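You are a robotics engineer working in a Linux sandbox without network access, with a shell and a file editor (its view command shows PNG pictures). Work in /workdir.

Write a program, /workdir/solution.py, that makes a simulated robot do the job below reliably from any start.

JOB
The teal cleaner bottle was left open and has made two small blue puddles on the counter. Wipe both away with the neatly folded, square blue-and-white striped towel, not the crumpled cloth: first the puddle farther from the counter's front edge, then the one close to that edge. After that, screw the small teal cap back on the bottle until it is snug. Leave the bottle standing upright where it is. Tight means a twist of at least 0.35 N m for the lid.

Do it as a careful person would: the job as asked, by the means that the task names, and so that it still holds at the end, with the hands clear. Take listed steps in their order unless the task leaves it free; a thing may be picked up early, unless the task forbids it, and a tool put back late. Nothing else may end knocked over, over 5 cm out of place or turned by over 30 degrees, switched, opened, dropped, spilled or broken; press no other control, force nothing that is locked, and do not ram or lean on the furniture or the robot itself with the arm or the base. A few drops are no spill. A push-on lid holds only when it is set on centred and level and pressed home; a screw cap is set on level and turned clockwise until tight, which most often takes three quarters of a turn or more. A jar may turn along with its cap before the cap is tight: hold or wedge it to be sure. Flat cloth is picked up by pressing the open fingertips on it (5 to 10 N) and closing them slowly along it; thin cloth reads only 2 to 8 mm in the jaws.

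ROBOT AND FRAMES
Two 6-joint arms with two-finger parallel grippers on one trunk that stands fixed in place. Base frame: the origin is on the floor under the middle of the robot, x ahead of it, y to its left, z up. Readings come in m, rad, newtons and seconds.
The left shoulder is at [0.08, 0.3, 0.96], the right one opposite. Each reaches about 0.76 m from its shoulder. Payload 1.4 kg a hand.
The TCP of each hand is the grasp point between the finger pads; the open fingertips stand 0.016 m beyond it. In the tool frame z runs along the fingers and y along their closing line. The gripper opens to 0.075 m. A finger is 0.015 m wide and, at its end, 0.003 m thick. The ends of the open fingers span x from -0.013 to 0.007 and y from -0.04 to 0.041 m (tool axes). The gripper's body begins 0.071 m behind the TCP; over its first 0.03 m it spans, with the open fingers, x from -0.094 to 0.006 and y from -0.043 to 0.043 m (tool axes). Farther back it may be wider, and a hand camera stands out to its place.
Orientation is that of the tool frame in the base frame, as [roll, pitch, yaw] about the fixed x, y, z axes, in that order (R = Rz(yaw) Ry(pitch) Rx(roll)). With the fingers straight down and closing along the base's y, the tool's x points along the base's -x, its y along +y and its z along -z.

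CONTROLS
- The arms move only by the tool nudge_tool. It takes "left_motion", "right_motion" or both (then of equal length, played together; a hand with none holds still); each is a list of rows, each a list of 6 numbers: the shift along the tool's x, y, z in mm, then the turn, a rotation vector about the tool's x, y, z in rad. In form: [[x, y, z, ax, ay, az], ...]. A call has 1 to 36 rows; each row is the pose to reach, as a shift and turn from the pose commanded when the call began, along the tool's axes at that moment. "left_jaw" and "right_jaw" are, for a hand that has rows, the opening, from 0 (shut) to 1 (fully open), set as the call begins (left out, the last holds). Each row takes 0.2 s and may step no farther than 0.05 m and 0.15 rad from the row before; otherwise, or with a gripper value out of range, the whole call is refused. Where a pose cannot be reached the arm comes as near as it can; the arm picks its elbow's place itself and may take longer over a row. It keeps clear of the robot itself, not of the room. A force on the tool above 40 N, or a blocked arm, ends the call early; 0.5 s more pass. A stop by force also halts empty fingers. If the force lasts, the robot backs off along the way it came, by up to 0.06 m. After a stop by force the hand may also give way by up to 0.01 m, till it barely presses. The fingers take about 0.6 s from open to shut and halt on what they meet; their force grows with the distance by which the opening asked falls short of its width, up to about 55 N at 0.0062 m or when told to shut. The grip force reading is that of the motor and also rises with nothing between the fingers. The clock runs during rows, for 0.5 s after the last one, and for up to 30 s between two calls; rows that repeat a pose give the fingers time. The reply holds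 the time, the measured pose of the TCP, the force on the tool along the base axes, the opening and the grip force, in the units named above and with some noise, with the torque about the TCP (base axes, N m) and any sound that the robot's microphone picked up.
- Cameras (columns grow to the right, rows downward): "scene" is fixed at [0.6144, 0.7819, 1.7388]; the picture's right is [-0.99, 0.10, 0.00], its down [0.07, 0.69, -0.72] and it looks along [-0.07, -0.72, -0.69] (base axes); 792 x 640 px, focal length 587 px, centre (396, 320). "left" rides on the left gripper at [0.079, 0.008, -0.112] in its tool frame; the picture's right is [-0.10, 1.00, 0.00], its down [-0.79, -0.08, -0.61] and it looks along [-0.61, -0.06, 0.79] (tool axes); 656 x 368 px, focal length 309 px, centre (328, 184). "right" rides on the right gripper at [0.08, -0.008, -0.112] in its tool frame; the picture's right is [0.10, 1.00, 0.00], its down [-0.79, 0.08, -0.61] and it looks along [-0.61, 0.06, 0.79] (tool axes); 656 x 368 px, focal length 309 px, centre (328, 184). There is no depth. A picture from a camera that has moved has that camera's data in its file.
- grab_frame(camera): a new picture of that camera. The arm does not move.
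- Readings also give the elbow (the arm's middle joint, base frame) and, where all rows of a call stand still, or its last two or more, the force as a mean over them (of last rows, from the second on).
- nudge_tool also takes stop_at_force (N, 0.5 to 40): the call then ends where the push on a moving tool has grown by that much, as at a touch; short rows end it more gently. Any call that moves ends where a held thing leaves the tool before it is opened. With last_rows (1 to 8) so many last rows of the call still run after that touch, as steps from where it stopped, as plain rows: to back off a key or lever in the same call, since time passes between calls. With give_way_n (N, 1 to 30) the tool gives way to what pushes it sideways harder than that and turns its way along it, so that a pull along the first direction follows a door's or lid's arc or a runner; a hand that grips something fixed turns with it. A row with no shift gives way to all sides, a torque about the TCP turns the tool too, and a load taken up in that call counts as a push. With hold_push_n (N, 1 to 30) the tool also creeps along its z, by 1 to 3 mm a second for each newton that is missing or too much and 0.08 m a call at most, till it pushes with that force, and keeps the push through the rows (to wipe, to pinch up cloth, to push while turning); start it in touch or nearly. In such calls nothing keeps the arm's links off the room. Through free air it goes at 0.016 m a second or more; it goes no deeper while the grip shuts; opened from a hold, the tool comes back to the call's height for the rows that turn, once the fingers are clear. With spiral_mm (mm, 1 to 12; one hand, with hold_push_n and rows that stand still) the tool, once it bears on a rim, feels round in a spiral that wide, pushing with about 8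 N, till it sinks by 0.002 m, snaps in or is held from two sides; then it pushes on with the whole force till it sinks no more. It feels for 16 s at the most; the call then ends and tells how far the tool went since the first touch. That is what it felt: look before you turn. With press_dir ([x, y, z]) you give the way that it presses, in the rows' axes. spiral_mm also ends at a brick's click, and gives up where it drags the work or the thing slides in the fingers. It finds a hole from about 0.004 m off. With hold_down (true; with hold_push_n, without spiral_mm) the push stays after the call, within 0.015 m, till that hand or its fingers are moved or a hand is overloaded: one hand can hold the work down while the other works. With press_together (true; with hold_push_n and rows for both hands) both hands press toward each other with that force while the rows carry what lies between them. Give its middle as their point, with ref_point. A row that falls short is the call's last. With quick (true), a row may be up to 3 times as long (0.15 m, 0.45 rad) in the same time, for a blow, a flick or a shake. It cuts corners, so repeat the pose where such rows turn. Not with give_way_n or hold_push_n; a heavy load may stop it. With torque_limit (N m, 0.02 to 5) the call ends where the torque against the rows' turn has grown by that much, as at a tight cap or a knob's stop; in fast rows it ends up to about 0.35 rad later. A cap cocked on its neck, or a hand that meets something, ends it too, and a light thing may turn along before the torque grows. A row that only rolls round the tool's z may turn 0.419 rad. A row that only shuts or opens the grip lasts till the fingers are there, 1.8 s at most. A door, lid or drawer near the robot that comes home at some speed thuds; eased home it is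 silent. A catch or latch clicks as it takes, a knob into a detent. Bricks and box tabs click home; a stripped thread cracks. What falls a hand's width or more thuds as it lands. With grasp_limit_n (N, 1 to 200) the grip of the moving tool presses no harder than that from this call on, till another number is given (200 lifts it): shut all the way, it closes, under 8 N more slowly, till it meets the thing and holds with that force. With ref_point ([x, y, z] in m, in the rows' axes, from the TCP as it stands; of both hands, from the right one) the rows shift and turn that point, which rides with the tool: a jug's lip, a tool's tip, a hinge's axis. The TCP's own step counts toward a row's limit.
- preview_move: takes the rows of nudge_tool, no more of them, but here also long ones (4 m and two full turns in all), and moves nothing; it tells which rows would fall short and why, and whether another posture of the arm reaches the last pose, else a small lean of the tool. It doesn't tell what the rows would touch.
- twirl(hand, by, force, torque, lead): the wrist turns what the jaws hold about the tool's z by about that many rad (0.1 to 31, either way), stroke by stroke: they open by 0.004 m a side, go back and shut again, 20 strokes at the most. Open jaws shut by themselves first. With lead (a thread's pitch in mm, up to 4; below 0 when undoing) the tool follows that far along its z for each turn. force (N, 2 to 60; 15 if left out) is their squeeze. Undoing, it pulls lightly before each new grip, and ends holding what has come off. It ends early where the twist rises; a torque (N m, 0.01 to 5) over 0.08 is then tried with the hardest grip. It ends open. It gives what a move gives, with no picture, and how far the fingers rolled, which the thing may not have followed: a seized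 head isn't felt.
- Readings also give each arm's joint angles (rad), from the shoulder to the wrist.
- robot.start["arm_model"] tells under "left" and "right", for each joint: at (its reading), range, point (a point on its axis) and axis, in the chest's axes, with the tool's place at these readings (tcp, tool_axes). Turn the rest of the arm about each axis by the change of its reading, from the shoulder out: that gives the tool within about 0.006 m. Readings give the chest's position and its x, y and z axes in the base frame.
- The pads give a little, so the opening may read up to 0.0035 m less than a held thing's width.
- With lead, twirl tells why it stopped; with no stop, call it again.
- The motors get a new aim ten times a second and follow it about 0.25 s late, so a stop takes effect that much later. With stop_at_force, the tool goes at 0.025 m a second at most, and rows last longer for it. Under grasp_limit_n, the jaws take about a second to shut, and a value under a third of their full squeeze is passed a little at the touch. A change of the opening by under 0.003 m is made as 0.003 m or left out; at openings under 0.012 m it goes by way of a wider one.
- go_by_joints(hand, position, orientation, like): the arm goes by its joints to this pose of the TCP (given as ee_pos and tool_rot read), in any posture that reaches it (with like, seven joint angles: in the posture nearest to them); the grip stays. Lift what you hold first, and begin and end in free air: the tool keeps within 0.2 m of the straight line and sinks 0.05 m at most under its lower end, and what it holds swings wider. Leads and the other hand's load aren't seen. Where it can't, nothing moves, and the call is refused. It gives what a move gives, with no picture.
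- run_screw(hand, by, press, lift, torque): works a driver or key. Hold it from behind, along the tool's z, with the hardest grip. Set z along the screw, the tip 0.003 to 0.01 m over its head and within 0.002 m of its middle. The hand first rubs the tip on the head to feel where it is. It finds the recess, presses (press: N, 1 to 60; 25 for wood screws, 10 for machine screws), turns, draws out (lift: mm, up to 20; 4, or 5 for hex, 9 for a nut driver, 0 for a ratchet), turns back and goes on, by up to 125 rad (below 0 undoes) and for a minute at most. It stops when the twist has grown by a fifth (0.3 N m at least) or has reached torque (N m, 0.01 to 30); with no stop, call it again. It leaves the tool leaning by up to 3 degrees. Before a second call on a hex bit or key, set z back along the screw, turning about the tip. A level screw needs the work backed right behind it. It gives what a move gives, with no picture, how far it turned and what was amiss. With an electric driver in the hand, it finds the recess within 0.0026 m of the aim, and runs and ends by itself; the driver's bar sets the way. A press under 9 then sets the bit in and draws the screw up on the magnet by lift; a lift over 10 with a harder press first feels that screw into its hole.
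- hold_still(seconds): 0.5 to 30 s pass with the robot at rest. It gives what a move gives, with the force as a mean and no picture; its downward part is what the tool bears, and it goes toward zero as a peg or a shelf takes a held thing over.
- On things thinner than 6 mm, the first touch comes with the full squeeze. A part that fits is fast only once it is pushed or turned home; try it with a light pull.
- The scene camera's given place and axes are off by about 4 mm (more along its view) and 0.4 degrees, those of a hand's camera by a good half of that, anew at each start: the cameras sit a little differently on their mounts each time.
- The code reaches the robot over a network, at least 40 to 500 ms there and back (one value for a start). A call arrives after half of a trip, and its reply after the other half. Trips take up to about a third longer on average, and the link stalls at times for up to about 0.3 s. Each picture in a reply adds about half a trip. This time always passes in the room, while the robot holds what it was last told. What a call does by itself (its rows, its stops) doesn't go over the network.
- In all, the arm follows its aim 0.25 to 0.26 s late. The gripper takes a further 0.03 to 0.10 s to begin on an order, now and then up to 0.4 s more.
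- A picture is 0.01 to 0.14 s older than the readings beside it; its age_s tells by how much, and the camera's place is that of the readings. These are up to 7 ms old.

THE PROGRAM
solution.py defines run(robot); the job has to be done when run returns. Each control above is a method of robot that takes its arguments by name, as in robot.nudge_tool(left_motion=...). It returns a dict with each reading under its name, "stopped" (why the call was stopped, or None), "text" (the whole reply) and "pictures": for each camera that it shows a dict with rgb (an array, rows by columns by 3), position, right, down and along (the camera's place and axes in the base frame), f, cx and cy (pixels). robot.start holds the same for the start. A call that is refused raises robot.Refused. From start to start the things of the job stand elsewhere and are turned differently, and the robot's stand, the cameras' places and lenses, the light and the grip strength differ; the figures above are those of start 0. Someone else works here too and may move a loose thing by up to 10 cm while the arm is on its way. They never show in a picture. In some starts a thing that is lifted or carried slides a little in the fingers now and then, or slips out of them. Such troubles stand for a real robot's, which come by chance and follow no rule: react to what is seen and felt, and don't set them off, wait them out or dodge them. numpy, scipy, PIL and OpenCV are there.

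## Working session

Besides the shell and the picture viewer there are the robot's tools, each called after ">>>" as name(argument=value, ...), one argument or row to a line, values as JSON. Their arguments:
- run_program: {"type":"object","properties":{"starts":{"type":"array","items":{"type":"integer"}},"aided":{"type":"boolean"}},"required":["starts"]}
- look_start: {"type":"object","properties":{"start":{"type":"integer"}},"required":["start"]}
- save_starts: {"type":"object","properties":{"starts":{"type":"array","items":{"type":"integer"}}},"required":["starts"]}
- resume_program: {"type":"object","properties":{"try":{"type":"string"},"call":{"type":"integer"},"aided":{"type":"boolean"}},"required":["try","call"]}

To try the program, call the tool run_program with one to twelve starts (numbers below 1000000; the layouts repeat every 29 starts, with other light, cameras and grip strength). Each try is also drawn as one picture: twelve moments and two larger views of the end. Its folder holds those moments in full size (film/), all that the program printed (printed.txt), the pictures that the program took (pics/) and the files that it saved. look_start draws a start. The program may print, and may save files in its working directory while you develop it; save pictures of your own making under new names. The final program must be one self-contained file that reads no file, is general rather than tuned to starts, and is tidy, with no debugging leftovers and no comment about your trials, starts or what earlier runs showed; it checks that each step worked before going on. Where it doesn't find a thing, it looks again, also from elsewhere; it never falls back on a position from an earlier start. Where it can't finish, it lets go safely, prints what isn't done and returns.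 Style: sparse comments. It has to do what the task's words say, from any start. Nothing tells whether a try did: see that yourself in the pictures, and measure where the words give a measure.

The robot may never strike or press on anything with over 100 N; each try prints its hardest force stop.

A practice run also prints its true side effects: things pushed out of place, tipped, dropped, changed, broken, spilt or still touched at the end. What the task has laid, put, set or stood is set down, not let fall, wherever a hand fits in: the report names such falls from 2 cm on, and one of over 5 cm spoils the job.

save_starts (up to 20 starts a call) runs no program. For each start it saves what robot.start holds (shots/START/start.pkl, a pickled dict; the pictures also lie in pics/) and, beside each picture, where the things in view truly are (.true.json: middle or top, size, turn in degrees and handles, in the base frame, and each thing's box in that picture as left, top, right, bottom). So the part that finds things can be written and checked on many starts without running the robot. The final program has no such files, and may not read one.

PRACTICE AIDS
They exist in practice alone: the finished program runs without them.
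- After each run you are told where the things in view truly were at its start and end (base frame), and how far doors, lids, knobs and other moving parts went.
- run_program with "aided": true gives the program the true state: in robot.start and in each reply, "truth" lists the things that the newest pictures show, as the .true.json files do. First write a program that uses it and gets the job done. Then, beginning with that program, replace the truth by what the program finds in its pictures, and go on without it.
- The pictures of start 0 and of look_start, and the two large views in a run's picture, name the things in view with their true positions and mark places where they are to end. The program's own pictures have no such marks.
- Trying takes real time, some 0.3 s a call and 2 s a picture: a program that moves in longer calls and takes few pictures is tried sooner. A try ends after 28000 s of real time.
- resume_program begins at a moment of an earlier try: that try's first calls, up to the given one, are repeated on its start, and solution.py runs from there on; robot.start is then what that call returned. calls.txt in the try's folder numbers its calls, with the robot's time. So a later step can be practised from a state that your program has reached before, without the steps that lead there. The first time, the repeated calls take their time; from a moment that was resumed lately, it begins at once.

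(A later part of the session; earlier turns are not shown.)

```bash
cd /workdir/dev; wc -l *.py; cat mk.sh pr.sh; cat p1_base.py p2_view.py
```

```text
    56 bfit.py
    15 blk.py
    36 dbg.py
    25 e1.py
     4 e10.py
    37 e2.py
    50 e3.py
    45 e4.py
    27 e5.py
    43 e6.py
    30 e7.py
     5 e8.py
    16 e9.py
    21 ident.py
    35 kin.py
    10 lag.py
    88 lib0.py
     1 model5.py
    18 mont.py
    65 p1_base.py
   178 p2_view.py
   254 p3_hand.py
   176 p4_things.py
   221 p5_job.py
   414 p6_cap.py
    11 pm.py
    17 r2.py
     7 r3.py
    13 reach.py
    26 rp.py
    26 t1.py
    13 t2.py
    13 t3.py
    12 t4.py
    21 t5.py
    10 t6.py
    29 t7.py
     9 t8.py
    14 t9.py
    60 vp.py
     9 vp2.py
  2160 total
#!/bin/bash
cd /workdir/dev; cat p1_base.py p2_view.py p3_hand.py "$@" > ../solution.py; python3 -m py_compile ../solution.py
#!/bin/bash
# pr.sh run [grep-v]
for f in /workdir/runs/$1*/printed.txt; do echo "== $f"; sed -E 's/\| W [^|]*//; s/ +/ /g; s/np.float64//g; s/array//g' $f | grep -vE "${2:-^$}" | cut -c1-${3:-190}; done
import itertools

import cv2
import numpy as np
from scipy.ndimage import map_coordinates
from scipy.optimize import least_squares
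from scipy.spatial import ConvexHull
from scipy.spatial.transform import Rotation

# Sizes of the things and of the furniture, in m.
COUNTER, SLAB = 0.914, 0.03
CAP_R, CAP_H = 0.020, 0.024
NECK_R, NECK_TOP = 0.0171, 0.2335
SEATED = 0.009  # the middle of a cap that sits on the thread, over the neck's top
BOTTLE_PROFILE = np.array([  # height, half length, half width, squareness
    [0.000, 0.0460, 0.0270, 3.0], [0.004, 0.0495, 0.0300, 3.0], [0.155, 0.0498, 0.0300, 2.9],
    [0.166, 0.0480, 0.0290, 2.6], [0.190, 0.0346, 0.0245, 2.3], [0.210, 0.0230, 0.0203, 2.1],
    [0.221, 0.0182, 0.0174, 2.0], [NECK_TOP, NECK_R, NECK_R, 2.0]])
TOWEL_SIDE, TOWEL_H = 0.161, 0.017
JAW_SPAN = 0.075

UP = np.array([0.0, 0.0, 1.0])
rad = np.radians
norm = np.linalg.norm


class Trouble(Exception):
    pass


def rot(v):
    return Rotation.from_rotvec(v).as_matrix()


def rotvec(R):
    return Rotation.from_matrix(R).as_rotvec()


def unit(v):
    return v / norm(v, axis=-1, keepdims=True)


def heading(angle):
    return np.array([np.cos(angle), np.sin(angle), 0.0])


def wrap(angle, period):
    return (angle + period / 2) % period - period / 2


def aim(yaw, pitch):
    """Tool axes with a level closing line and the fingers pitched below the horizon."""
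    z = heading(yaw) * np.cos(pitch) - UP * np.sin(pitch)
    y = heading(yaw + np.pi / 2)
    return np.column_stack([np.cross(y, z), y, z])


def yaw_of(R):
    return np.arctan2(-R[0, 1], R[1, 1])


def disc(radius):
    return cv2.getStructuringElement(cv2.MORPH_ELLIPSE, (2 * radius + 1,) * 2)


class View:
    """A picture with its camera."""

    def __init__(self, picture):
        self.rgb = picture["rgb"]
        self.img = self.rgb.astype(np.float32)
        self.f = picture["f"]
        self.centre = np.array([picture["cx"], picture["cy"]]) - 0.5
        self.pos = np.array(picture["position"], float)
        axes = np.column_stack([picture["right"], picture["down"], picture["along"]])
        self.R = Rotation.from_matrix(axes).as_matrix()
        self.size = np.array(self.rgb.shape[1::-1])
        self.hidden = np.zeros(self.rgb.shape[:2], np.uint8)
        self.arms = []
        pixels = self.img[::4, ::4].reshape(-1, 3)
        low, high = np.percentile(pixels.min(1), [60, 90])
        white = np.median(pixels[(pixels.min(1) >= low) & (pixels.min(1) <= high)], 0) + 1
        r, g, b = (cv2.GaussianBlur(self.img, (0, 0), 0.7) * (white.mean() / white)).transpose(2, 0, 1)
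        green = (g - r) / (g + r + 25)
        hue = np.clip((0.34 - np.abs(b - g) / (g + 12)) / 0.1, 0, 1)
        self.teal = (green > 0.14) & (hue > 0.5) & (b < 1.1 * g + 4)
        self.tint = (np.sqrt(np.clip((green - 0.02) / 0.16, 0, 1)) * hue).astype(np.float32)

    def project(self, points):
        d = (np.asarray(points) - self.pos) @ self.R
        return self.centre + self.f * d[..., :2] / np.maximum(d[..., 2:], 1e-3)

    def rays(self, uv):
        d = (np.asarray(uv, float) - self.centre) / self.f
        return np.concatenate([d, np.ones_like(d[..., :1])], -1) @ self.R.T

    def on_level(self, uv, z):
        d = self.rays(uv)
        return self.pos + d * (z - self.pos[2]) / np.minimum(d[..., 2:], -1e-6)

    def inside(self, uv, margin=1):
        return np.all((uv >= margin) & (uv <= self.size - 1 - margin), -1)

    def sample(self, layer, uv):
        return map_coordinates(layer, [uv[..., 1], uv[..., 0]], order=1, mode="nearest")

    def hide(self, points, grow=0):
        hull = cv2.convexHull(np.clip(self.project(points), -5000, 5000).astype(np.int32))
        cv2.fillConvexPoly(self.hidden, hull, 1)
        if grow:
            cv2.polylines(self.hidden, [hull], True, 1, 2 * grow)


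def outline(view, foot, axis, radius, height, parts, bevel=0.0):
    """Picture points and outward normals of a cylinder's outline.

    parts maps "top", "foot" and "side" to the share of each that is wanted."""
    toward = view.pos - foot
    level = toward @ axis
    flat = toward - level * axis
    u = unit(flat)
    v = np.cross(axis, u)
    tangent = np.arccos(min(0.99, radius / norm(flat)))
    points, along = [], []
    for name, h, r, far in (("top", height, radius - bevel, level > height), ("foot", 0.0, radius, level < 0)):
        if name in parts:
            a = np.linspace(-1, 1, 25) * parts[name]
            a = np.pi + a * (np.pi - tangent) if far else a * tangent
            c, s = np.cos(a)[:, None], np.sin(a)[:, None]
            points.append(foot + h * axis + r * (c * u + s * v))
            along.append(c * v - s * u)
    if "side" in parts:
        h = np.linspace(*parts["side"], 10)[:, None] * height
        for a in (tangent, -tangent):
            points.append(foot + h * axis + radius * (np.cos(a) * u + np.sin(a) * v))
            along.append(np.tile(axis, (10, 1)))
    points, along = np.vstack(points), np.vstack(along)
    uv = view.project(points)
    normals = unit(view.project(points + 1e-4 * along) - uv) @ [[0, 1], [-1, 0]]
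    middle = view.project(foot + axis * height / 2)
    return uv, normals * np.sign(np.sum(normals * (uv - middle), 1))[:, None]


def search_outline(view, shape, guess, reach):
    """The place within reach of the guess where the shape best borders a teal patch."""
    ray = unit(guess - view.pos)
    distance = norm(guess - view.pos)
    best = (-1.0, guess)
    pad = int(min(220, 1.3 * reach * view.f / distance)) + 2
    layer = np.pad(np.where(view.hidden > 0, np.nan, view.tint), 2 * pad + 8, constant_values=np.nan)
    for scale in np.exp(np.arange(-1, 1.01, 0.25) * min(reach / distance, 0.2)):
        place = view.pos + ray * distance * scale
        uv, normals = shape(place)
        score = np.zeros((2 * pad + 1, 2 * pad + 1), np.float32)
        gap = np.clip(0.0012 * view.f / distance, 1.5, 3.0)
        for point, normal in zip(uv, normals):
            if view.inside(point, 6 - pad):
                (u0, v0), (u1, v1) = np.round([point - gap * normal, point + gap * normal]).astype(int) + pad + 8
                n = 2 * pad + 1
                score += np.nan_to_num(layer[v0:v0 + n, u0:u0 + n] - layer[v1:v1 + n, u1:u1 + n])
        v, u = np.unravel_index(score.argmax(), score.shape)
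        if score[v, u] / len(uv) > best[0]:
            moved = view.rays(view.project(place) + [u - pad, v - pad])
            best = (score[v, u] / len(uv), view.pos + moved * ((place - view.pos) @ view.R[:, 2]))
    return best


def find_edges(view, uv, normals, reach):
    """For each point, how far along its normal teal gives way to something else, and a weight."""
    steps = np.arange(-reach - 3, reach + 3.01, 0.5)
    at = uv[:, None] + steps[None, :, None] * normals[:, None]
    colour = np.stack([view.sample(view.img[..., k], at) for k in range(3)], -1)
    teal = view.sample(view.tint, at)
    slope = norm(colour[:, 2:] - colour[:, :-2], axis=-1)[:, 5:-5]
    border = np.clip(teal[:, :-12] - teal[:, 12:], 0, 1)
    offsets = steps[6:-6]
    peak = (slope * border).argmax(1)
    rows = np.arange(len(uv))
    near = (np.abs(offsets - offsets[peak][:, None]) < 1.6) * slope ** 2 + 1e-9
    shift = (near * offsets).sum(1) / near.sum(1)
    weight = np.clip(slope[rows, peak] / 20, 0, 1) * (border[rows, peak] > 0.25)
    clear = view.inside(uv + shift[:, None] * normals, 3) & (view.sample(view.hidden, uv) == 0)
    return shift, weight * clear


def fit_outline(view, shape, start, spread, prior=None):
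    """Refines the shape's parameters on the picture's edges; also gives the share of edges that agree."""
    x = np.array(start, float)
    prior = start if prior is None else prior
    for reach in (5, 3, 2.5):
        uv, normals = shape(x)
        shift, weight = find_edges(view, uv, normals, reach)
        edges = uv + shift[:, None] * normals

        def misses(y):
            return np.r_[weight * np.sum((shape(y)[0] - edges) * normals, 1) / 0.4, (y - prior) / spread]

        x = least_squares(misses, x, loss="soft_l1", x_scale=spread, max_nfev=12).x
    off = np.abs(np.sum((shape(x)[0] - edges) * normals, 1))
    return x, np.mean((weight > 0.15) & (off < 1.2))


def neck_shape(view, axis=UP):
    return lambda top: outline(view, top - 0.016 * axis, axis, NECK_R, 0.016, {"top": 0.95, "side": (0.45, 0.92)})


def cap_shape(view, parts, axis=UP):
    def shape(x):
        a = axis if len(x) == 3 else unit(axis + np.r_[x[3:], 0])
        return outline(view, x[:3] - a * CAP_H / 2, a, CAP_R, CAP_H, parts, bevel=0.0008)

    return shape


STANDING_CAP = {"top": 0.9, "foot": 0.9, "side": (0.1, 0.85)}
SCREWED_CAP = {"top": 0.9, "side": (0.1, 0.85)}
HELD_CAP = {"top": 0.55, "foot": 0.97, "side": (0.02, 0.25)}


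def locate(view, shape, guess, reach, least=0.5):
    score, place = search_outline(view, shape, guess, reach)
    if score < 0.3:
        return None
    place, share = fit_outline(view, shape, place, np.full(3, 0.02))
    return place if share >= least else None


def box(low, high):
    return np.stack(np.meshgrid(*zip(low, high)), -1).reshape(-1, 3)


def straight_edges(view):
    """Normals of the planes through the camera and each straight edge, and the edges' lengths."""
    grey = np.clip(330 * (view.img.mean(2) / 255) ** 0.6, 0, 255).astype(np.uint8)
    found = cv2.createLineSegmentDetector(cv2.LSD_REFINE_STD, 0.8, 0.6, 1.0).detect(grey)[0]
    ends = np.zeros((0, 2, 2)) if found is None else found.reshape(-1, 2, 2)
    skip = cv2.dilate(view.hidden | view.teal, np.ones((15, 15), np.uint8))
    lengths = norm(ends[:, 0] - ends[:, 1], axis=1)
    covered = sum(view.sample(skip, ends[:, 0] * t + ends[:, 1] * (1 - t)) for t in (0.1, 0.5, 0.9))
    keep = (lengths > 18) & (covered < 2)
    return unit(np.cross(view.rays(ends[keep, 0]), view.rays(ends[keep, 1]))), lengths[keep]
```

```bash
cd /workdir/dev; cat p3_hand.py p4_things.py
```

```text
def hand_hull(opening):
    """Points on the fingers, the gripper's body, the wrist and, last, the camera, in tool axes."""
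    half = opening / 2
    finger = np.array([(0.007, half + 0.004, 0.016), (-0.013, half + 0.004, 0.016), (0.007, half + 0.012, -0.015),
                       (0.007, half + 0.022, -0.045), (-0.055, half + 0.022, -0.045), (0.007, half + 0.028, -0.071),
                       (-0.094, half + 0.028, -0.071)])
    return np.vstack([finger, finger * [1, -1, 1], [(-0.044, 0, -0.071), (0.006, 0, -0.071)],
                      box([-0.094, -0.048, -0.1], [0.006, 0.048, -0.071]),
                      box([-0.08, -0.035, -0.2], [-0.01, 0.035, -0.14]),
                      box([0.067, -0.02, -0.124], [0.092, 0.02, -0.1])])


class Hand:
    """One arm. Poses are true ones: the readings corrected by joint offsets that its camera measures."""

    JOINTS = [0, 1, 3, 4, 5, 6]
    STIFFNESS = np.array([80.0, 80.0, 80.0, 10.0, 10.0, 10.0])
    OFFSET_SPREAD = rad([0.4, 0.4, 0.4, 2.5, 2.5, 3.0])
    EASY = np.array([0.0, 0.4, 1.5, 0.0, 1.57, 0.0])

    def __init__(self, link, side):
        self.link, self.side = link, side
        model = link.reading["arm_model"][side]
        chest = np.array(link.reading["chest position"])
        self.q0 = np.array(model["at"])[self.JOINTS]
        self.axes = unit(np.array(model["axis"])[self.JOINTS])
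        self.points = np.array(model["point"])[self.JOINTS] + chest
        self.low, self.high = (np.array(model["range"])[self.JOINTS] + [0.04, -0.04]).T
        self.low[2] = 0.3
        self.shoulder = self.points[0, :2]
        self.p0 = np.array(model["tcp"]) + chest
        self.R0 = Rotation.from_matrix(np.array(model["tool_axes"]).T).as_matrix()
        self.offsets = np.zeros(6)
        self.lines = []
        self.sent = self.read_pose()

    def get(self, name):
        return self.link.reading[f"{self.side}_{name}"]

    def angles(self):
        return np.array(self.get("joint angles"))[self.JOINTS]

    def read_pose(self):
        return np.array(self.get("ee_pos")), Rotation.from_euler("xyz", self.get("tool_rot")).as_matrix()

    def bearing(self, p):
        x, y = np.asarray(p)[:2] - self.shoulder
        return np.arctan2(y, x), np.hypot(x, y)

    def rest_pose(self, swing=0.0):
        return np.r_[self.shoulder, 1.02] + 0.18 * heading(swing), aim(swing, rad(80))

    def chain(self, q):
        R, t, axes, points = np.eye(3), np.zeros(3), [], []
        for axis, point, turn in zip(self.axes, self.points, rot(self.axes * (q - self.q0)[:, None])):
            axes.append(R @ axis)
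            points.append(R @ point + t)
            t = t + R @ (point - turn @ point)
            R = R @ turn
        return R @ self.p0 + t, R @ self.R0, np.array(axes), np.array(points)

    def fk(self, q):
        return self.chain(q)[:2]

    def jacobian(self, q):
        p, _, axes, points = self.chain(q)
        return np.vstack([np.cross(axes, p - points).T, axes.T])

    def ik(self, p, R, seed=None, strict=True):
        """Joint readings for a true pose, or None if it is out of reach."""
        q = self.EASY if seed is None else seed
        scale = np.array([1, 1, 1, 0.2, 0.2, 0.2])
        for _ in range(40):
            at, turned, axes, points = self.chain(q + self.offsets)
            miss = np.r_[p - at, rotvec(R @ turned.T)] * scale
            if norm(miss) < 1e-4:
                return q
            J = np.vstack([np.cross(axes, at - points).T, axes.T]) * scale[:, None]
            step = np.linalg.solve(J.T @ J + 1e-5 * np.eye(6), J.T @ miss)
            q = np.clip(q + step * min(1, 0.4 / np.abs(step).max()), self.low, self.high)
        return None if strict else q

    def corrected(self, p, R, q):
        (a, A), (b, B) = self.fk(q), self.fk(q + self.offsets)
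        return b + B @ A.T @ (p - a), B @ A.T @ R

    def pose(self):
        return self.corrected(*self.read_pose(), self.angles())

    def sent_angles(self):
        q = self.angles()
        for _ in range(4):
            at, turned = self.fk(q)
            J = self.jacobian(q)
            miss = np.r_[self.sent[0] - at, rotvec(self.sent[1] @ turned.T)]
            q = q + np.linalg.solve(J.T @ J + 1e-6 * np.eye(6), J.T @ miss)
        return q

    def cover(self, view):
        """Marks what this arm hides in another camera's picture."""
        p, R, _, points = self.chain(self.angles() + self.offsets)
        joints = [points[1], points[2], points[3], points[4], p + R @ [-0.044, 0, -0.11]]
        for a, b in zip(joints, joints[1:]):
            view.hide(np.vstack([end + box([-0.04] * 3, [0.04] * 3) for end in (a, b)]), grow=3)
        view.hide(p + hand_hull(self.get("grip_width"))[:-8] @ R.T, grow=5)
        view.hide(p + box([-0.02, -0.02, -0.13], [0.095, 0.02, -0.095]) @ R.T, grow=3)

    def look(self, picture=None, level=False):
        view = View(picture or self.link.picture(self.side))
        p, R = self.read_pose()
        half = self.get("grip_width") / 2
        for s in (-1, 1):
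            finger = [(0.007, half + 0.001, 0.016), (0.007, half + 0.004, 0.016), (0.007, half + 0.027, -0.071),
                      (0.0, half + 0.022, -0.045), (-0.08, half + 0.001, -0.06), (-0.08, half + 0.03, -0.07)]
            view.hide(p + np.array(finger) * [1, s, 1] @ R.T)
        view.hide(p + box([-0.09, -0.058, -0.1], [0.007, 0.058, -0.066]) @ R.T)
        if level:
            self.learn_offsets(view)
        view.pos, view.R = self.corrected(view.pos, view.R, self.angles())
        return view

    def learn_offsets(self, view):
        """Fits the joint offsets so that the room's straight edges run along the base axes."""
        normals, lengths = straight_edges(view)
        if len(lengths) < 6:
            return
        q = self.angles()
        if not self.lines:
            grid = rad(np.arange(-9, 9.1, 0.75))
            turns = np.stack(np.meshgrid(grid, grid, grid), -1).reshape(-1, 3)
            skew = np.abs(np.einsum("kij,nj->kni", rot(turns), normals)).min(2)
            best = turns[(np.exp(-0.5 * (skew / (0.008 + 0.3 / lengths)) ** 2) @ lengths).argmax()]
            self.offsets[3:] = np.linalg.lstsq(self.jacobian(q)[3:, 3:], best, rcond=0.1)[0]
        self.lines.append((q, normals @ self.fk(q)[1], lengths))
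        for gate in (0.03, 0.015, 0.012):
            information, pull = np.diag(self.OFFSET_SPREAD ** -2.0), -self.offsets / self.OFFSET_SPREAD ** 2
            for angles, in_tool, lengths in self.lines:
                _, R, axes, _ = self.chain(angles + self.offsets)
                n = in_tool @ R.T
                along = np.eye(3)[np.abs(n).argmin(1)]
                skew = np.sum(n * along, 1)
                weight = (1 / (0.003 + 1.5 * lengths ** -1.5)) ** 2 * np.exp(-(skew / (gate + 0.2 / lengths)) ** 2)
                A = np.cross(n, along)
                H, g = A.T @ (A * weight[:, None]), -A.T @ (skew * weight)
                # The arm also flexes a little differently in each posture.
                soften = np.linalg.inv(np.eye(3) + H * rad(0.4) ** 2)
                information = information + axes @ soften @ H @ axes.T
                pull = pull + axes @ soften @ g
            self.offsets = self.offsets + np.linalg.solve(information, pull)

    def send(self, path, jaw=None, **options):
        """Plays joint vectors as rows; stops at the first call that is cut short."""
        poses = [self.fk(q) for q in path]
        for i in range(0, len(poses), 36):
            p, R = self.sent
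            part = poses[i:i + 36]
            rows = [np.r_[R.T @ (a - p) * 1000, rotvec(R.T @ A)].tolist() for a, A in part]
            if jaw is not None:
                options[f"{self.side}_jaw"] = float(np.clip(jaw / JAW_SPAN, 0, 1))
            reply = self.link.call("nudge_tool", **{f"{self.side}_motion": rows}, **options)
            self.sent = part[-1]
            if reply["stopped"]:
                self.sent = self.read_pose()
                return reply["stopped"]
        return None

    def spaced(self, waypoints, step=0.035, turn=0.12):
        """Joint vectors from the commanded ones through the waypoints, close enough to be rows."""
        path, a = [], self.sent_angles()
        for b in waypoints:
            places = [self.fk(a + (b - a) * t) for t in np.linspace(0, 1, 5)]
            longest = max(max(norm(p1 - p0) / step, norm(rotvec(R1 @ R0.T)) / turn)
                          for (p0, R0), (p1, R1) in zip(places, places[1:]))
            n = int(max(4 * longest, abs(b[2] - a[2]) / (3.5 * step))) + 1
            path += [a + (b - a) * (k + 1) / n for k in range(n)]
            a = b
        return path

    def reaches(self, p, R, bend=0.3):
        q = self.ik(p, R)
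        return q is not None and q[2] >= bend

    def solve(self, p, R, seed=None):
        """Joint readings for a pose, or for one close to it."""
        q = self.ik(p, R, self.angles() if seed is None else seed)
        q = self.ik(p, R, strict=False) if q is None else q
        if norm(self.fk(q + self.offsets)[0] - p) > 0.025:
            raise Trouble(f"the {self.side} hand cannot reach {np.round(p, 2)}")
        return q

    def swing(self, p, R, step=0.035, **options):
        return self.send(self.spaced([self.solve(p, R)], step), **options)

    def line(self, start, end):
        (a, A), (b, B) = start, end
        turn = rotvec(B @ A.T)
        n = int(max(norm(b - a) / 0.03, norm(turn) / 0.11)) + 1
        path, q = [], self.angles()
        for t in np.arange(1, n + 1) / n:
            q = self.ik(a + (b - a) * t, rot(turn * t) @ A, q, strict=False)
            path.append(q)
        return path

    def move(self, p, R=None, step=0.035, **options):
        here = self.fk(self.sent_angles() + self.offsets)
        return self.send(self.spaced(self.line(here, (p, here[1] if R is None else R)), step), **options)

    def shift(self, by, rows=4, turn=(0, 0, 0), **options):
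        """Moves the command on from where it is, so that the lag of the joints carries over."""
        q = self.sent_angles()
        p, R = self.fk(q + self.offsets)
        end = self.ik(p + by, rot(turn) @ R, q, strict=False)
        return self.send(self.spaced([q + (end - q) * (k + 1) / rows for k in range(rows)]), **options)

    def settle(self, p, R, point=np.zeros(3), flat=0.001, upright=0.003, tries=7):
        """Brings a point of the tool to p against the joints' friction."""
        for _ in range(tries):
            at, turned = self.pose()
            miss, turn = p - at - turned @ point, rotvec(R @ turned.T)
            if norm(miss[:2]) < flat and abs(miss[2]) < upright and norm(turn) < rad(2):
                return True
            self.shift(miss * [1, 1, 0.7], turn=turn * 0.6 * (norm(turn) > rad(1)))
        return False

    def load(self, q, push, drag=np.zeros(3)):
        """The command that presses down, and drags, with these forces from the joint angles q."""
        return q + (drag - push * UP) @ self.jacobian(q)[:3] / self.STIFFNESS

    def grip(self, opening, force=None):
        options = {} if force is None else {"grasp_limit_n": force}
        self.send([self.sent_angles()] * 5, jaw=opening, **options)
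        return self.get("grip_width")

    def anchor(self, p, R):
        """An absolute move, after which the commanded pose is known exactly."""
        p, R = self.fk(self.solve(p, R))
        self.link.call("go_by_joints", hand=self.side, position=p.tolist(),
                       orientation=Rotation.from_matrix(R).as_euler("xyz").tolist())
        self.sent = p, R


class Link:
    def __init__(self, robot):
        self.robot = robot
        self.start = self.reading = robot.start

    def call(self, name, **arguments):
        self.reading = getattr(self.robot, name)(**arguments)
        return self.reading

    def picture(self, camera):
        return self.robot.grab_frame(camera=camera)["pictures"][camera]




def bottle_mesh():
    z = np.unique(np.r_[BOTTLE_PROFILE[:, 0], np.arange(0.014, NECK_TOP, 0.008)].round(4))
    a, b, n = (np.interp(z, BOTTLE_PROFILE[:, 0], column)[:, None] for column in BOTTLE_PROFILE.T[1:])
    angle = np.linspace(0, 2 * np.pi, 48, endpoint=False)
    r = (np.abs(np.cos(angle)) ** n + np.abs(np.sin(angle)) ** n) ** (-1 / n)
    mesh = np.stack([a * r * np.cos(angle), b * r * np.sin(angle), z[:, None] + 0 * r], -1)
    mesh = np.concatenate([mesh[:1] * [0.95, 0.95, 1], mesh, mesh[-1:] * [0.97, 0.97, 1]])
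    return mesh, unit(np.cross(np.roll(mesh, -1, 1) - np.roll(mesh, 1, 1), np.gradient(mesh, axis=0)))


BOTTLE_MESH, BOTTLE_NORMALS = bottle_mesh()


def bottle_shape(view, near, capped=False):
    """The bottle's outline as a function of foot and yaw, for poses near the given one; labels are left out."""
    facing = np.sum(((view.pos - near[:3]) @ rot(UP * near[3]) - BOTTLE_MESH) * BOTTLE_NORMALS, -1)
    i, j = np.nonzero(facing * np.roll(facing, -1, 1) < 0)
    k, m = np.nonzero(facing[:-1, ::2] * facing[1:, ::2] < 0)
    a, b = (np.r_[i, k], np.r_[j, 2 * m]), (np.r_[i, k + 1], np.r_[(j + 1) % facing.shape[1], 2 * m])
    t = (facing[a] / (facing[a] - facing[b]))[:, None]
    points, normals = (M[a] * (1 - t) + M[b] * t for M in (BOTTLE_MESH, BOTTLE_NORMALS))
    label = (np.abs(points[:, 0]) < 0.04) & (points[:, 2] > 0.012) & (points[:, 2] < 0.115)
    keep = ~label & (points[:, 2] < 0.222)
    top, radius = (SEATED + CAP_H / 2, CAP_R) if capped else (0.0, NECK_R)

    def shape(x):
        R = rot(UP * (x[3] if len(x) > 3 else near[3]))
        at = x[:3] + points[keep] @ R.T
        uv = view.project(at)
        rim = outline(view, x[:3] + (NECK_TOP + top - 0.01) * UP, UP, radius, 0.01, {"top": 0.9})
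        return np.vstack([uv, rim[0][::2]]), np.vstack([unit(view.project(at + 1e-4 * normals[keep] @ R.T) - uv), rim[1][::2]])

    return shape


def fit_bottle(view, guess, reach, yaws, capped=False):
    """The bottle's foot and yaw, and the share of its outline that the picture bears out."""
    rough = []
    for yaw in yaws:
        score, foot = search_outline(view, bottle_shape(view, np.r_[guess, yaw], capped), guess, reach)
        rough.append((score, np.r_[foot, yaw]))
    best = (0.0, None)
    for score, x in sorted(rough, key=lambda item: -item[0])[:5]:
        for _ in range(3):
            x, share = fit_outline(view, bottle_shape(view, x, capped), x, np.array([0.03, 0.03, 0.004, 0.3]),
                                   prior=np.r_[x[:2], COUNTER, x[3]])
        if share > best[0]:
            best = (share, x)
    return best[::-1]


def teal_patches(view):
    mask = cv2.morphologyEx((view.teal & (view.hidden == 0)).astype(np.uint8), cv2.MORPH_OPEN, np.ones((3, 3)))
    _, _, stats, centres = cv2.connectedComponentsWithStats(mask)
    return [(stats[k, cv2.CC_STAT_AREA], centres[k]) for k in 1 + np.argsort(-stats[1:, cv2.CC_STAT_AREA])]


def within_reach(p):
    return 0.25 < p[0] < 0.85 and abs(p[1]) < 0.6


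def find_bottle(view):
    for area, centre in teal_patches(view)[:3]:
        middle = view.on_level(centre, COUNTER + 0.14)
        if within_reach(middle) and area * (norm(middle - view.pos) / view.f) ** 2 > 0.0025:
            pose, share = fit_bottle(view, middle - 0.14 * UP, 0.07, rad(np.arange(0, 180, 15)))
            if share > 0.35:
                return pose
    return None


def hide_bottle(view, pose):
    mesh = (pose[:3] + BOTTLE_MESH @ rot(UP * pose[3]).T)
    for rings in (mesh[:-7], mesh[-8:]):
        view.hide(rings.reshape(-1, 3), grow=3)


def find_cap(view):
    """The cap on the counter, and whether its outline is sure or only a piece of it shows."""
    piece = None
    for area, centre in teal_patches(view)[:8]:
        guess = view.on_level(centre, COUNTER + CAP_H / 2)
        if within_reach(guess) and 1e-4 < area * (norm(guess - view.pos) / view.f) ** 2 < 3e-3:
            place = locate(view, cap_shape(view, STANDING_CAP), guess, 0.025)
            if place is not None:
                return view.on_level(view.project(place), guess[2]), True
            piece = guess if piece is None else piece
    return piece, False


class Plan:
    """The counter from above at one height, with its colour taken as white."""

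    CELL = 0.002
    X, Y = np.arange(0.2, 0.9, CELL), np.arange(-0.55, 0.65, CELL)

    def __init__(self, view, z=COUNTER):
        self.view = view
        self.points = np.stack(np.meshgrid(self.X, self.Y, [z], indexing="ij"), -1)[:, :, 0]
        uv = view.project(self.points).astype(np.float32)
        image = cv2.GaussianBlur(cv2.remap(view.img, uv, None, cv2.INTER_LINEAR), (0, 0), 0.8)
        self.seen = view.inside(uv) & (cv2.remap(view.hidden, uv, None, cv2.INTER_NEAREST) == 0)
        pixels = image[self.seen & (self.points[..., 0] > 0.5)]
        if len(pixels) < 500:
            pixels = image.reshape(-1, 3)
        low, high = np.percentile(pixels.min(1), [40, 80])
        image /= np.median(pixels[(pixels.min(1) >= low) & (pixels.min(1) <= high)], 0) + 1
        self.r, self.g, self.b = image.transpose(2, 0, 1)
        self.blue = (self.b - self.r) / (self.b + self.r + 0.05)
        navy = (self.blue > 0.22) & (self.g < 0.78 * self.b) & (self.b > 0.25) & self.seen
        self.cloth = cv2.morphologyEx(navy.astype(np.uint8), cv2.MORPH_CLOSE, disc(5))

    def edge(self):
        """The x of the counter's front edge."""
        pale = cv2.GaussianBlur(np.minimum(self.b, 1) + 2 * np.minimum(self.blue, 0), (0, 0), 1.0)
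        seen = self.seen[6:] & self.seen[:-6]
        step = np.clip(pale[6:] - pale[:-6], -0.2, 0.2) * seen
        x = self.X[3:-3]
        score = step.sum(1) / np.maximum(seen.sum(1), 100) * (x < 0.62)
        if score.max() < 0.06:
            return None
        deepest = x[score > max(0.05, 0.45 * score.max())].max()
        peak = (x > deepest - 0.02) * np.maximum(score, 0) ** 4
        found = peak @ x / peak.sum() - 0.008  # the rounded rim is shaded
        # From the front, it is the lower rim of the slab that stands out.
        return found + max(found - self.view.pos[0], 0) * SLAB / (self.view.pos[2] - COUNTER)

    def towel(self, edge):
        """The middle of the striped square and the heading of its stripes."""
        seen = (self.seen & (self.points[..., 0] > edge)).astype(np.float32)
        evidence = seen * (2.0 * self.cloth - 1).astype(np.float32)
        u, v = np.mgrid[-75:76, -75:76] * self.CELL
        best = (0.0,)
        for yaw in rad(np.arange(0, 90, 3)):
            reach = np.maximum(np.abs(u * np.cos(yaw) + v * np.sin(yaw)), np.abs(v * np.cos(yaw) - u * np.sin(yaw)))
            inner = (reach < TOWEL_SIDE / 2).astype(np.float32)
            kernel = inner - ((reach > TOWEL_SIDE / 2 + 0.006) & (reach < TOWEL_SIDE / 2 + 0.03))
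            total = cv2.filter2D(seen, -1, np.abs(kernel), borderType=cv2.BORDER_CONSTANT)
            score = cv2.filter2D(evidence, -1, kernel, borderType=cv2.BORDER_CONSTANT) / (total + 1000)
            score[cv2.filter2D(seen, -1, inner, borderType=cv2.BORDER_CONSTANT) < 0.45 * inner.sum()] = 0
            if score.max() > best[0]:
                best = (score.max(), self.points.reshape(-1, 3)[score.argmax()], yaw)
        if best[0] < 0.6:
            return None
        score, middle, yaw = best
        core = (norm(self.points - middle, axis=-1) < 0.065) & (cv2.erode(seen, disc(3)) > 0)
        gx, gy = np.gradient(self.blue)
        stripes = (gy[core] - 1j * gx[core]) ** 2
        if abs(stripes.sum()) < 0.6 * np.abs(stripes).sum():
            return None
        along = np.angle(stripes.sum()) / 2
        return middle[:2], along + wrap(yaw - along, np.pi / 2)

    def wet(self):
        pale_blue = (self.blue > 0.09) & (self.g > 0.74 * self.b) & (self.g < 0.97 * self.b) & (self.b > 0.45)
        teal = ((self.g > 0.9 * self.b) & (self.r < 0.62 * self.g)).astype(np.uint8)
        mask = pale_blue & self.seen & (cv2.dilate(self.cloth | teal, disc(7)) == 0)
        return cv2.morphologyEx(mask.astype(np.uint8), cv2.MORPH_OPEN, disc(1))

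    def puddles(self, edge):
        """The middles of the blue patches on the counter's front part, the largest first."""
        mask = cv2.morphologyEx(self.wet(), cv2.MORPH_CLOSE, disc(4))
        mask[(self.X < edge + 0.005) | (self.X > edge + 0.33)] = 0
        _, labels, stats, _ = cv2.connectedComponentsWithStats(mask)
        areas = stats[:, cv2.CC_STAT_AREA] * self.CELL ** 2
        bare = (np.abs(self.blue) < 0.08) & (self.b > 0.45)
        found = []
        for k in np.argsort(-areas):
            if k and 6e-4 < areas[k] < 6e-3:
                patch = (labels == k).astype(np.uint8)
                around = (cv2.dilate(patch, disc(10)) > cv2.dilate(patch, disc(3))) & self.seen
                if bare[around].sum() > 0.8 * around.sum():
                    found.append(self.points[patch > 0].mean(0)[:2])
        return found
```

```bash
cd /workdir/dev; cat p5_job.py
```

```text
class Room:
    """Both arms, what is known of the counter, and safe ways and views over it."""

    def __init__(self, robot):
        self.link = Link(robot)
        self.left, self.right = Hand(self.link, "left"), Hand(self.link, "right")
        self.edge = None
        self.bottle = None

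    def gaps(self, p, R, opening):
        """How far a hand is from the counter and from the bottle."""
        hull = p + hand_hull(opening) @ R.T
        counter = np.maximum((self.edge or 0.28) - hull[:, 0], hull[:, 2] - COUNTER).min()
        if self.bottle is None:
            return np.array([counter, 1.0])
        skin = BOTTLE_MESH[::2, ::3].reshape(-1, 3) * [1, 1, 1.07]
        skin = self.bottle[:3] + skin @ rot(UP * self.bottle[3]).T
        faces = [ConvexHull(part).equations for part in (hull[:24], hull[24:])]
        return np.array([counter, min((skin @ f[:, :3].T + f[:, 3]).max(1).min() for f in faces)])

    def clear(self, hand, path):
        poses = [hand.fk(q + hand.offsets) for q in path]
        places = np.array([p for p, _ in poses])
        gaps = np.array([self.gaps(p, R, hand.get("grip_width")) for p, R in poses])
        wanted = np.minimum(*(gaps[k] - 0.003 + 0.2 * norm(places - places[k], axis=1)[:, None] for k in (0, -1)))
        return np.all(gaps >= np.minimum(wanted, 0.035))

    def travel(self, hand, p, R, step=0.035):
        def detours(q):
            at, turned = hand.fk(q + hand.offsets)
            for back, up in ((0, 0), (0, 0.05), (0.08, 0.03), (0.16, 0.05), (0, 0.15), (0.12, 0.15), (0.05, 0.3)):
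                via = hand.ik(at + up * UP - back * heading(yaw_of(turned)), turned, q)
                if via is not None:
                    yield back + up, via

        start, goal = hand.sent_angles(), hand.solve(p, R)
        ways = [(a + b, [first, second]) for a, first in detours(start) for b, second in detours(goal)]
        ways += [(a + b + 1, [first, hand.solve(*hand.rest_pose()), second])
                 for a, first in detours(start) for b, second in detours(goal)]
        for _, vias in sorted(ways, key=lambda way: way[0]):
            path = hand.spaced(vias + [goal], step)
            if self.clear(hand, [start] + path):
                if hand.send(path):
                    raise Trouble(f"the {hand.side} arm was stopped on its way")
                return
        raise Trouble(f"the {hand.side} arm has no clear way")

    def rest(self, hand, swing=0.0):
        self.travel(hand, *hand.rest_pose(swing))

    def scene(self):
        view = View(self.link.picture("scene"))
        view.arms = [self.left, self.right]
        return view

    def overlook(self, hand, target):
        """A picture from the hand, raised in front of the counter."""
        yaw, distance = hand.bearing(target)
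        room = ((self.edge or 0.28) - 0.07 - hand.shoulder[0]) / np.cos(yaw)
        radius = max(0.18, min(distance - 0.2, room, 0.4))
        self.travel(hand, np.r_[hand.shoulder, 1.10] + radius * heading(yaw), aim(yaw, rad(62)))
        return hand.look(level=True)

    def lookouts(self, hands):
        """Views of the counter from one place after another; only the given hands are moved for them."""
        yield self.scene()
        for swing in (0.9, -0.7):
            for hand in hands:
                self.rest(hand, swing * np.sign(hand.shoulder[1]))
            yield self.scene()
        for y in (0.0, 0.25):
            for hand in hands:
                yield self.overlook(hand, [0.6, y * np.sign(hand.shoulder[1])])
                self.rest(hand)

    def find(self, name, finder, hands=None):
        for view in self.lookouts(hands or (self.left, self.right)):
            found = finder(view)
            if found is not None:
                return found
        raise Trouble(f"{name} was not found")

    def plan(self, view, z=COUNTER):
        for hand in view.arms:
            hand.cover(view)
        if self.bottle is not None:
            hide_bottle(view, self.bottle)
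        return Plan(view, z)

    def survey(self):
        for hand in (self.left, self.right):
            hand.look(self.link.start["pictures"][hand.side], level=True)
        for hand in (self.left, self.right):
            p, R = hand.pose()
            hand.anchor(p - [0.05, 0, 0], R)
            hand.swing(*hand.rest_pose())
        self.edge = self.find("the counter's edge", lambda view: self.plan(view).edge())
        self.bottle = self.find("the bottle", find_bottle)


class Wiping:
    """The left fingertips press on the towel and slide it over each puddle."""

    TIP = np.array([0.007, 0.0, 0.016])
    PRESS = 6.5

    def __init__(self, room):
        self.room, self.hand = room, room.left
        self.home = None
        self.towel = None

    def towel_in(self, view):
        return self.room.plan(view, COUNTER + TOWEL_H / 2).towel(self.room.edge)

    def find_puddles(self):
        """Both puddles, the one farther from the edge first."""
        seen = []

        def both(view):
            for puddle in self.room.plan(view).puddles(self.room.edge)[:2]:
                if all(norm(puddle - other) > 0.06 for other in seen):
                    seen.append(puddle)
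            return sorted(seen[:2], key=lambda puddle: -puddle[0]) if len(seen) > 1 else None

        return self.room.find("one of the puddles", both)

    def look(self):
        """Finds the towel again; gives the hand's picture."""
        if self.towel is None:
            self.towel = self.room.find("the towel", self.towel_in)
        view = self.room.overlook(self.hand, self.towel[0] - [0.02, 0.07])
        self.towel = self.towel_in(view) or self.room.find("the towel", self.towel_in)
        say('towel', self.towel, np.degrees(self.hand.offsets))
        return view

    def wet_area(self, puddle, view):
        for view in itertools.chain([view], self.room.lookouts([self.hand])):
            plan = self.room.plan(view)
            near = norm(plan.points[..., :2] - puddle, axis=-1) < 0.045
            if plan.seen[near].mean() > 0.9:
                return plan.wet()[near].sum() * plan.CELL ** 2
        raise Trouble("the place of a puddle cannot be seen")

    def poses(self, route, turn):
        """Poses along the route, as central on the towel as the arm reaches; the pads only bite when steep."""
        legs = [np.linspace(a, b, int(norm(b - a) / 0.012) + 1, endpoint=False) for a, b in zip(route, route[1:])]
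        middles = np.vstack(legs + route[-1:])
        middles = np.c_[middles, np.full(len(middles), COUNTER + TOWEL_H)]
        yaws = self.hand.bearing(middles.mean(0))[0] + turn * np.linspace(-0.5, 0.5, len(middles))
        for back, pitch in ((0, 56), (0, 52), (0.01, 50), (0.02, 49), (0.03, 49), (0.04, 48), (0.05, 48), (0.06, 47)):
            poses = [(m - back * heading(yaw) - aim(yaw, rad(pitch)) @ self.TIP, aim(yaw, rad(pitch)))
                     for m, yaw in zip(middles, yaws)]
            p, R = max(poses, key=lambda pose: self.hand.bearing(pose[0])[1])
            if self.hand.reaches(p, R, bend=0.4):
                break
        say('hold', back, pitch)
        return poses

    @staticmethod
    def above(p, R):
        return p + 0.035 * UP - 0.025 * heading(yaw_of(R)), R

    def route(self, puddle, home):
        middle = self.towel[0]
        if puddle is None:
            return [middle, home]
        x = np.clip(puddle[0] + 0.02, self.room.edge + 0.085, home[0] - 0.025)
        onward = np.sign(puddle[1] - middle[1])
        strokes = puddle[1] + onward * np.array([0.01, -0.06, 0.01])
        return [middle] + [np.array([x, y]) for y in (middle[1], *strokes, home[1])] + [home]

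    def slide(self, puddle=None):
        """Takes the towel to and fro over the puddle, if one is given, and back to its place."""
        hand, (middle, yaw) = self.hand, self.towel
        home, home_yaw = self.home or self.towel
        poses = self.poses(self.route(puddle, home), np.clip(wrap(home_yaw - yaw, np.pi), -0.5, 0.5))
        p, R = poses[0]
        self.room.travel(hand, *self.above(p, R))
        now = self.towel_in(self.room.scene())
        say('at hover', now)
        if now is not None and norm(now[0] - middle) > 0.045:
            self.towel = now
            return
        self.home = home, home_yaw
        hand.move(p + 0.005 * UP, R, step=0.012)
        q = hand.solve(p, R)
        hand.send(hand.spaced([hand.load(q, push) for push in np.r_[0:self.PRESS:5j, self.PRESS]]))
        top = hand.pose()[0][2]
        sink = np.clip(top - p[2], -0.015, 0.015) * UP
        say('pressed', (hand.pose()[0] - p) * 1e3, np.degrees(rotvec(hand.pose()[1] @ R.T)))
        for i in range(1, len(poses), 6):
            path = []
            for (before, _), (p, R) in zip(poses[i - 1:], poses[i:i + 6]):
                q = hand.ik(p + sink, R, q, strict=False)
                path.append(hand.load(q, self.PRESS, 0.25 * self.PRESS * unit(p - before + 1e-6 * UP)))
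            stopped = hand.send(hand.spaced(path, step=0.016))
            if stopped or hand.pose()[0][2] < top - 0.009:
                q = hand.angles()
                break
        hand.send(hand.spaced([hand.load(q, push) for push in np.r_[self.PRESS:0:4j]]))
        hand.move(*self.above(*hand.pose()), step=0.015)
        self.towel = self.home

    def wipe(self, puddle):
        for _ in range(5):
            self.slide(puddle)
            area = self.wet_area(puddle, self.look())
            say('wet', area * 1e4)
            if area < 4e-5:
                return
        raise Trouble("a puddle still shows")

    def put_back(self):
        for _ in range(4):
            if norm(self.towel[0] - self.home[0]) < 0.02 and abs(wrap(self.towel[1] - self.home[1], np.pi)) < rad(12):
                return
            self.slide()
            self.look()
        raise Trouble("the towel would not go back to its place")
```

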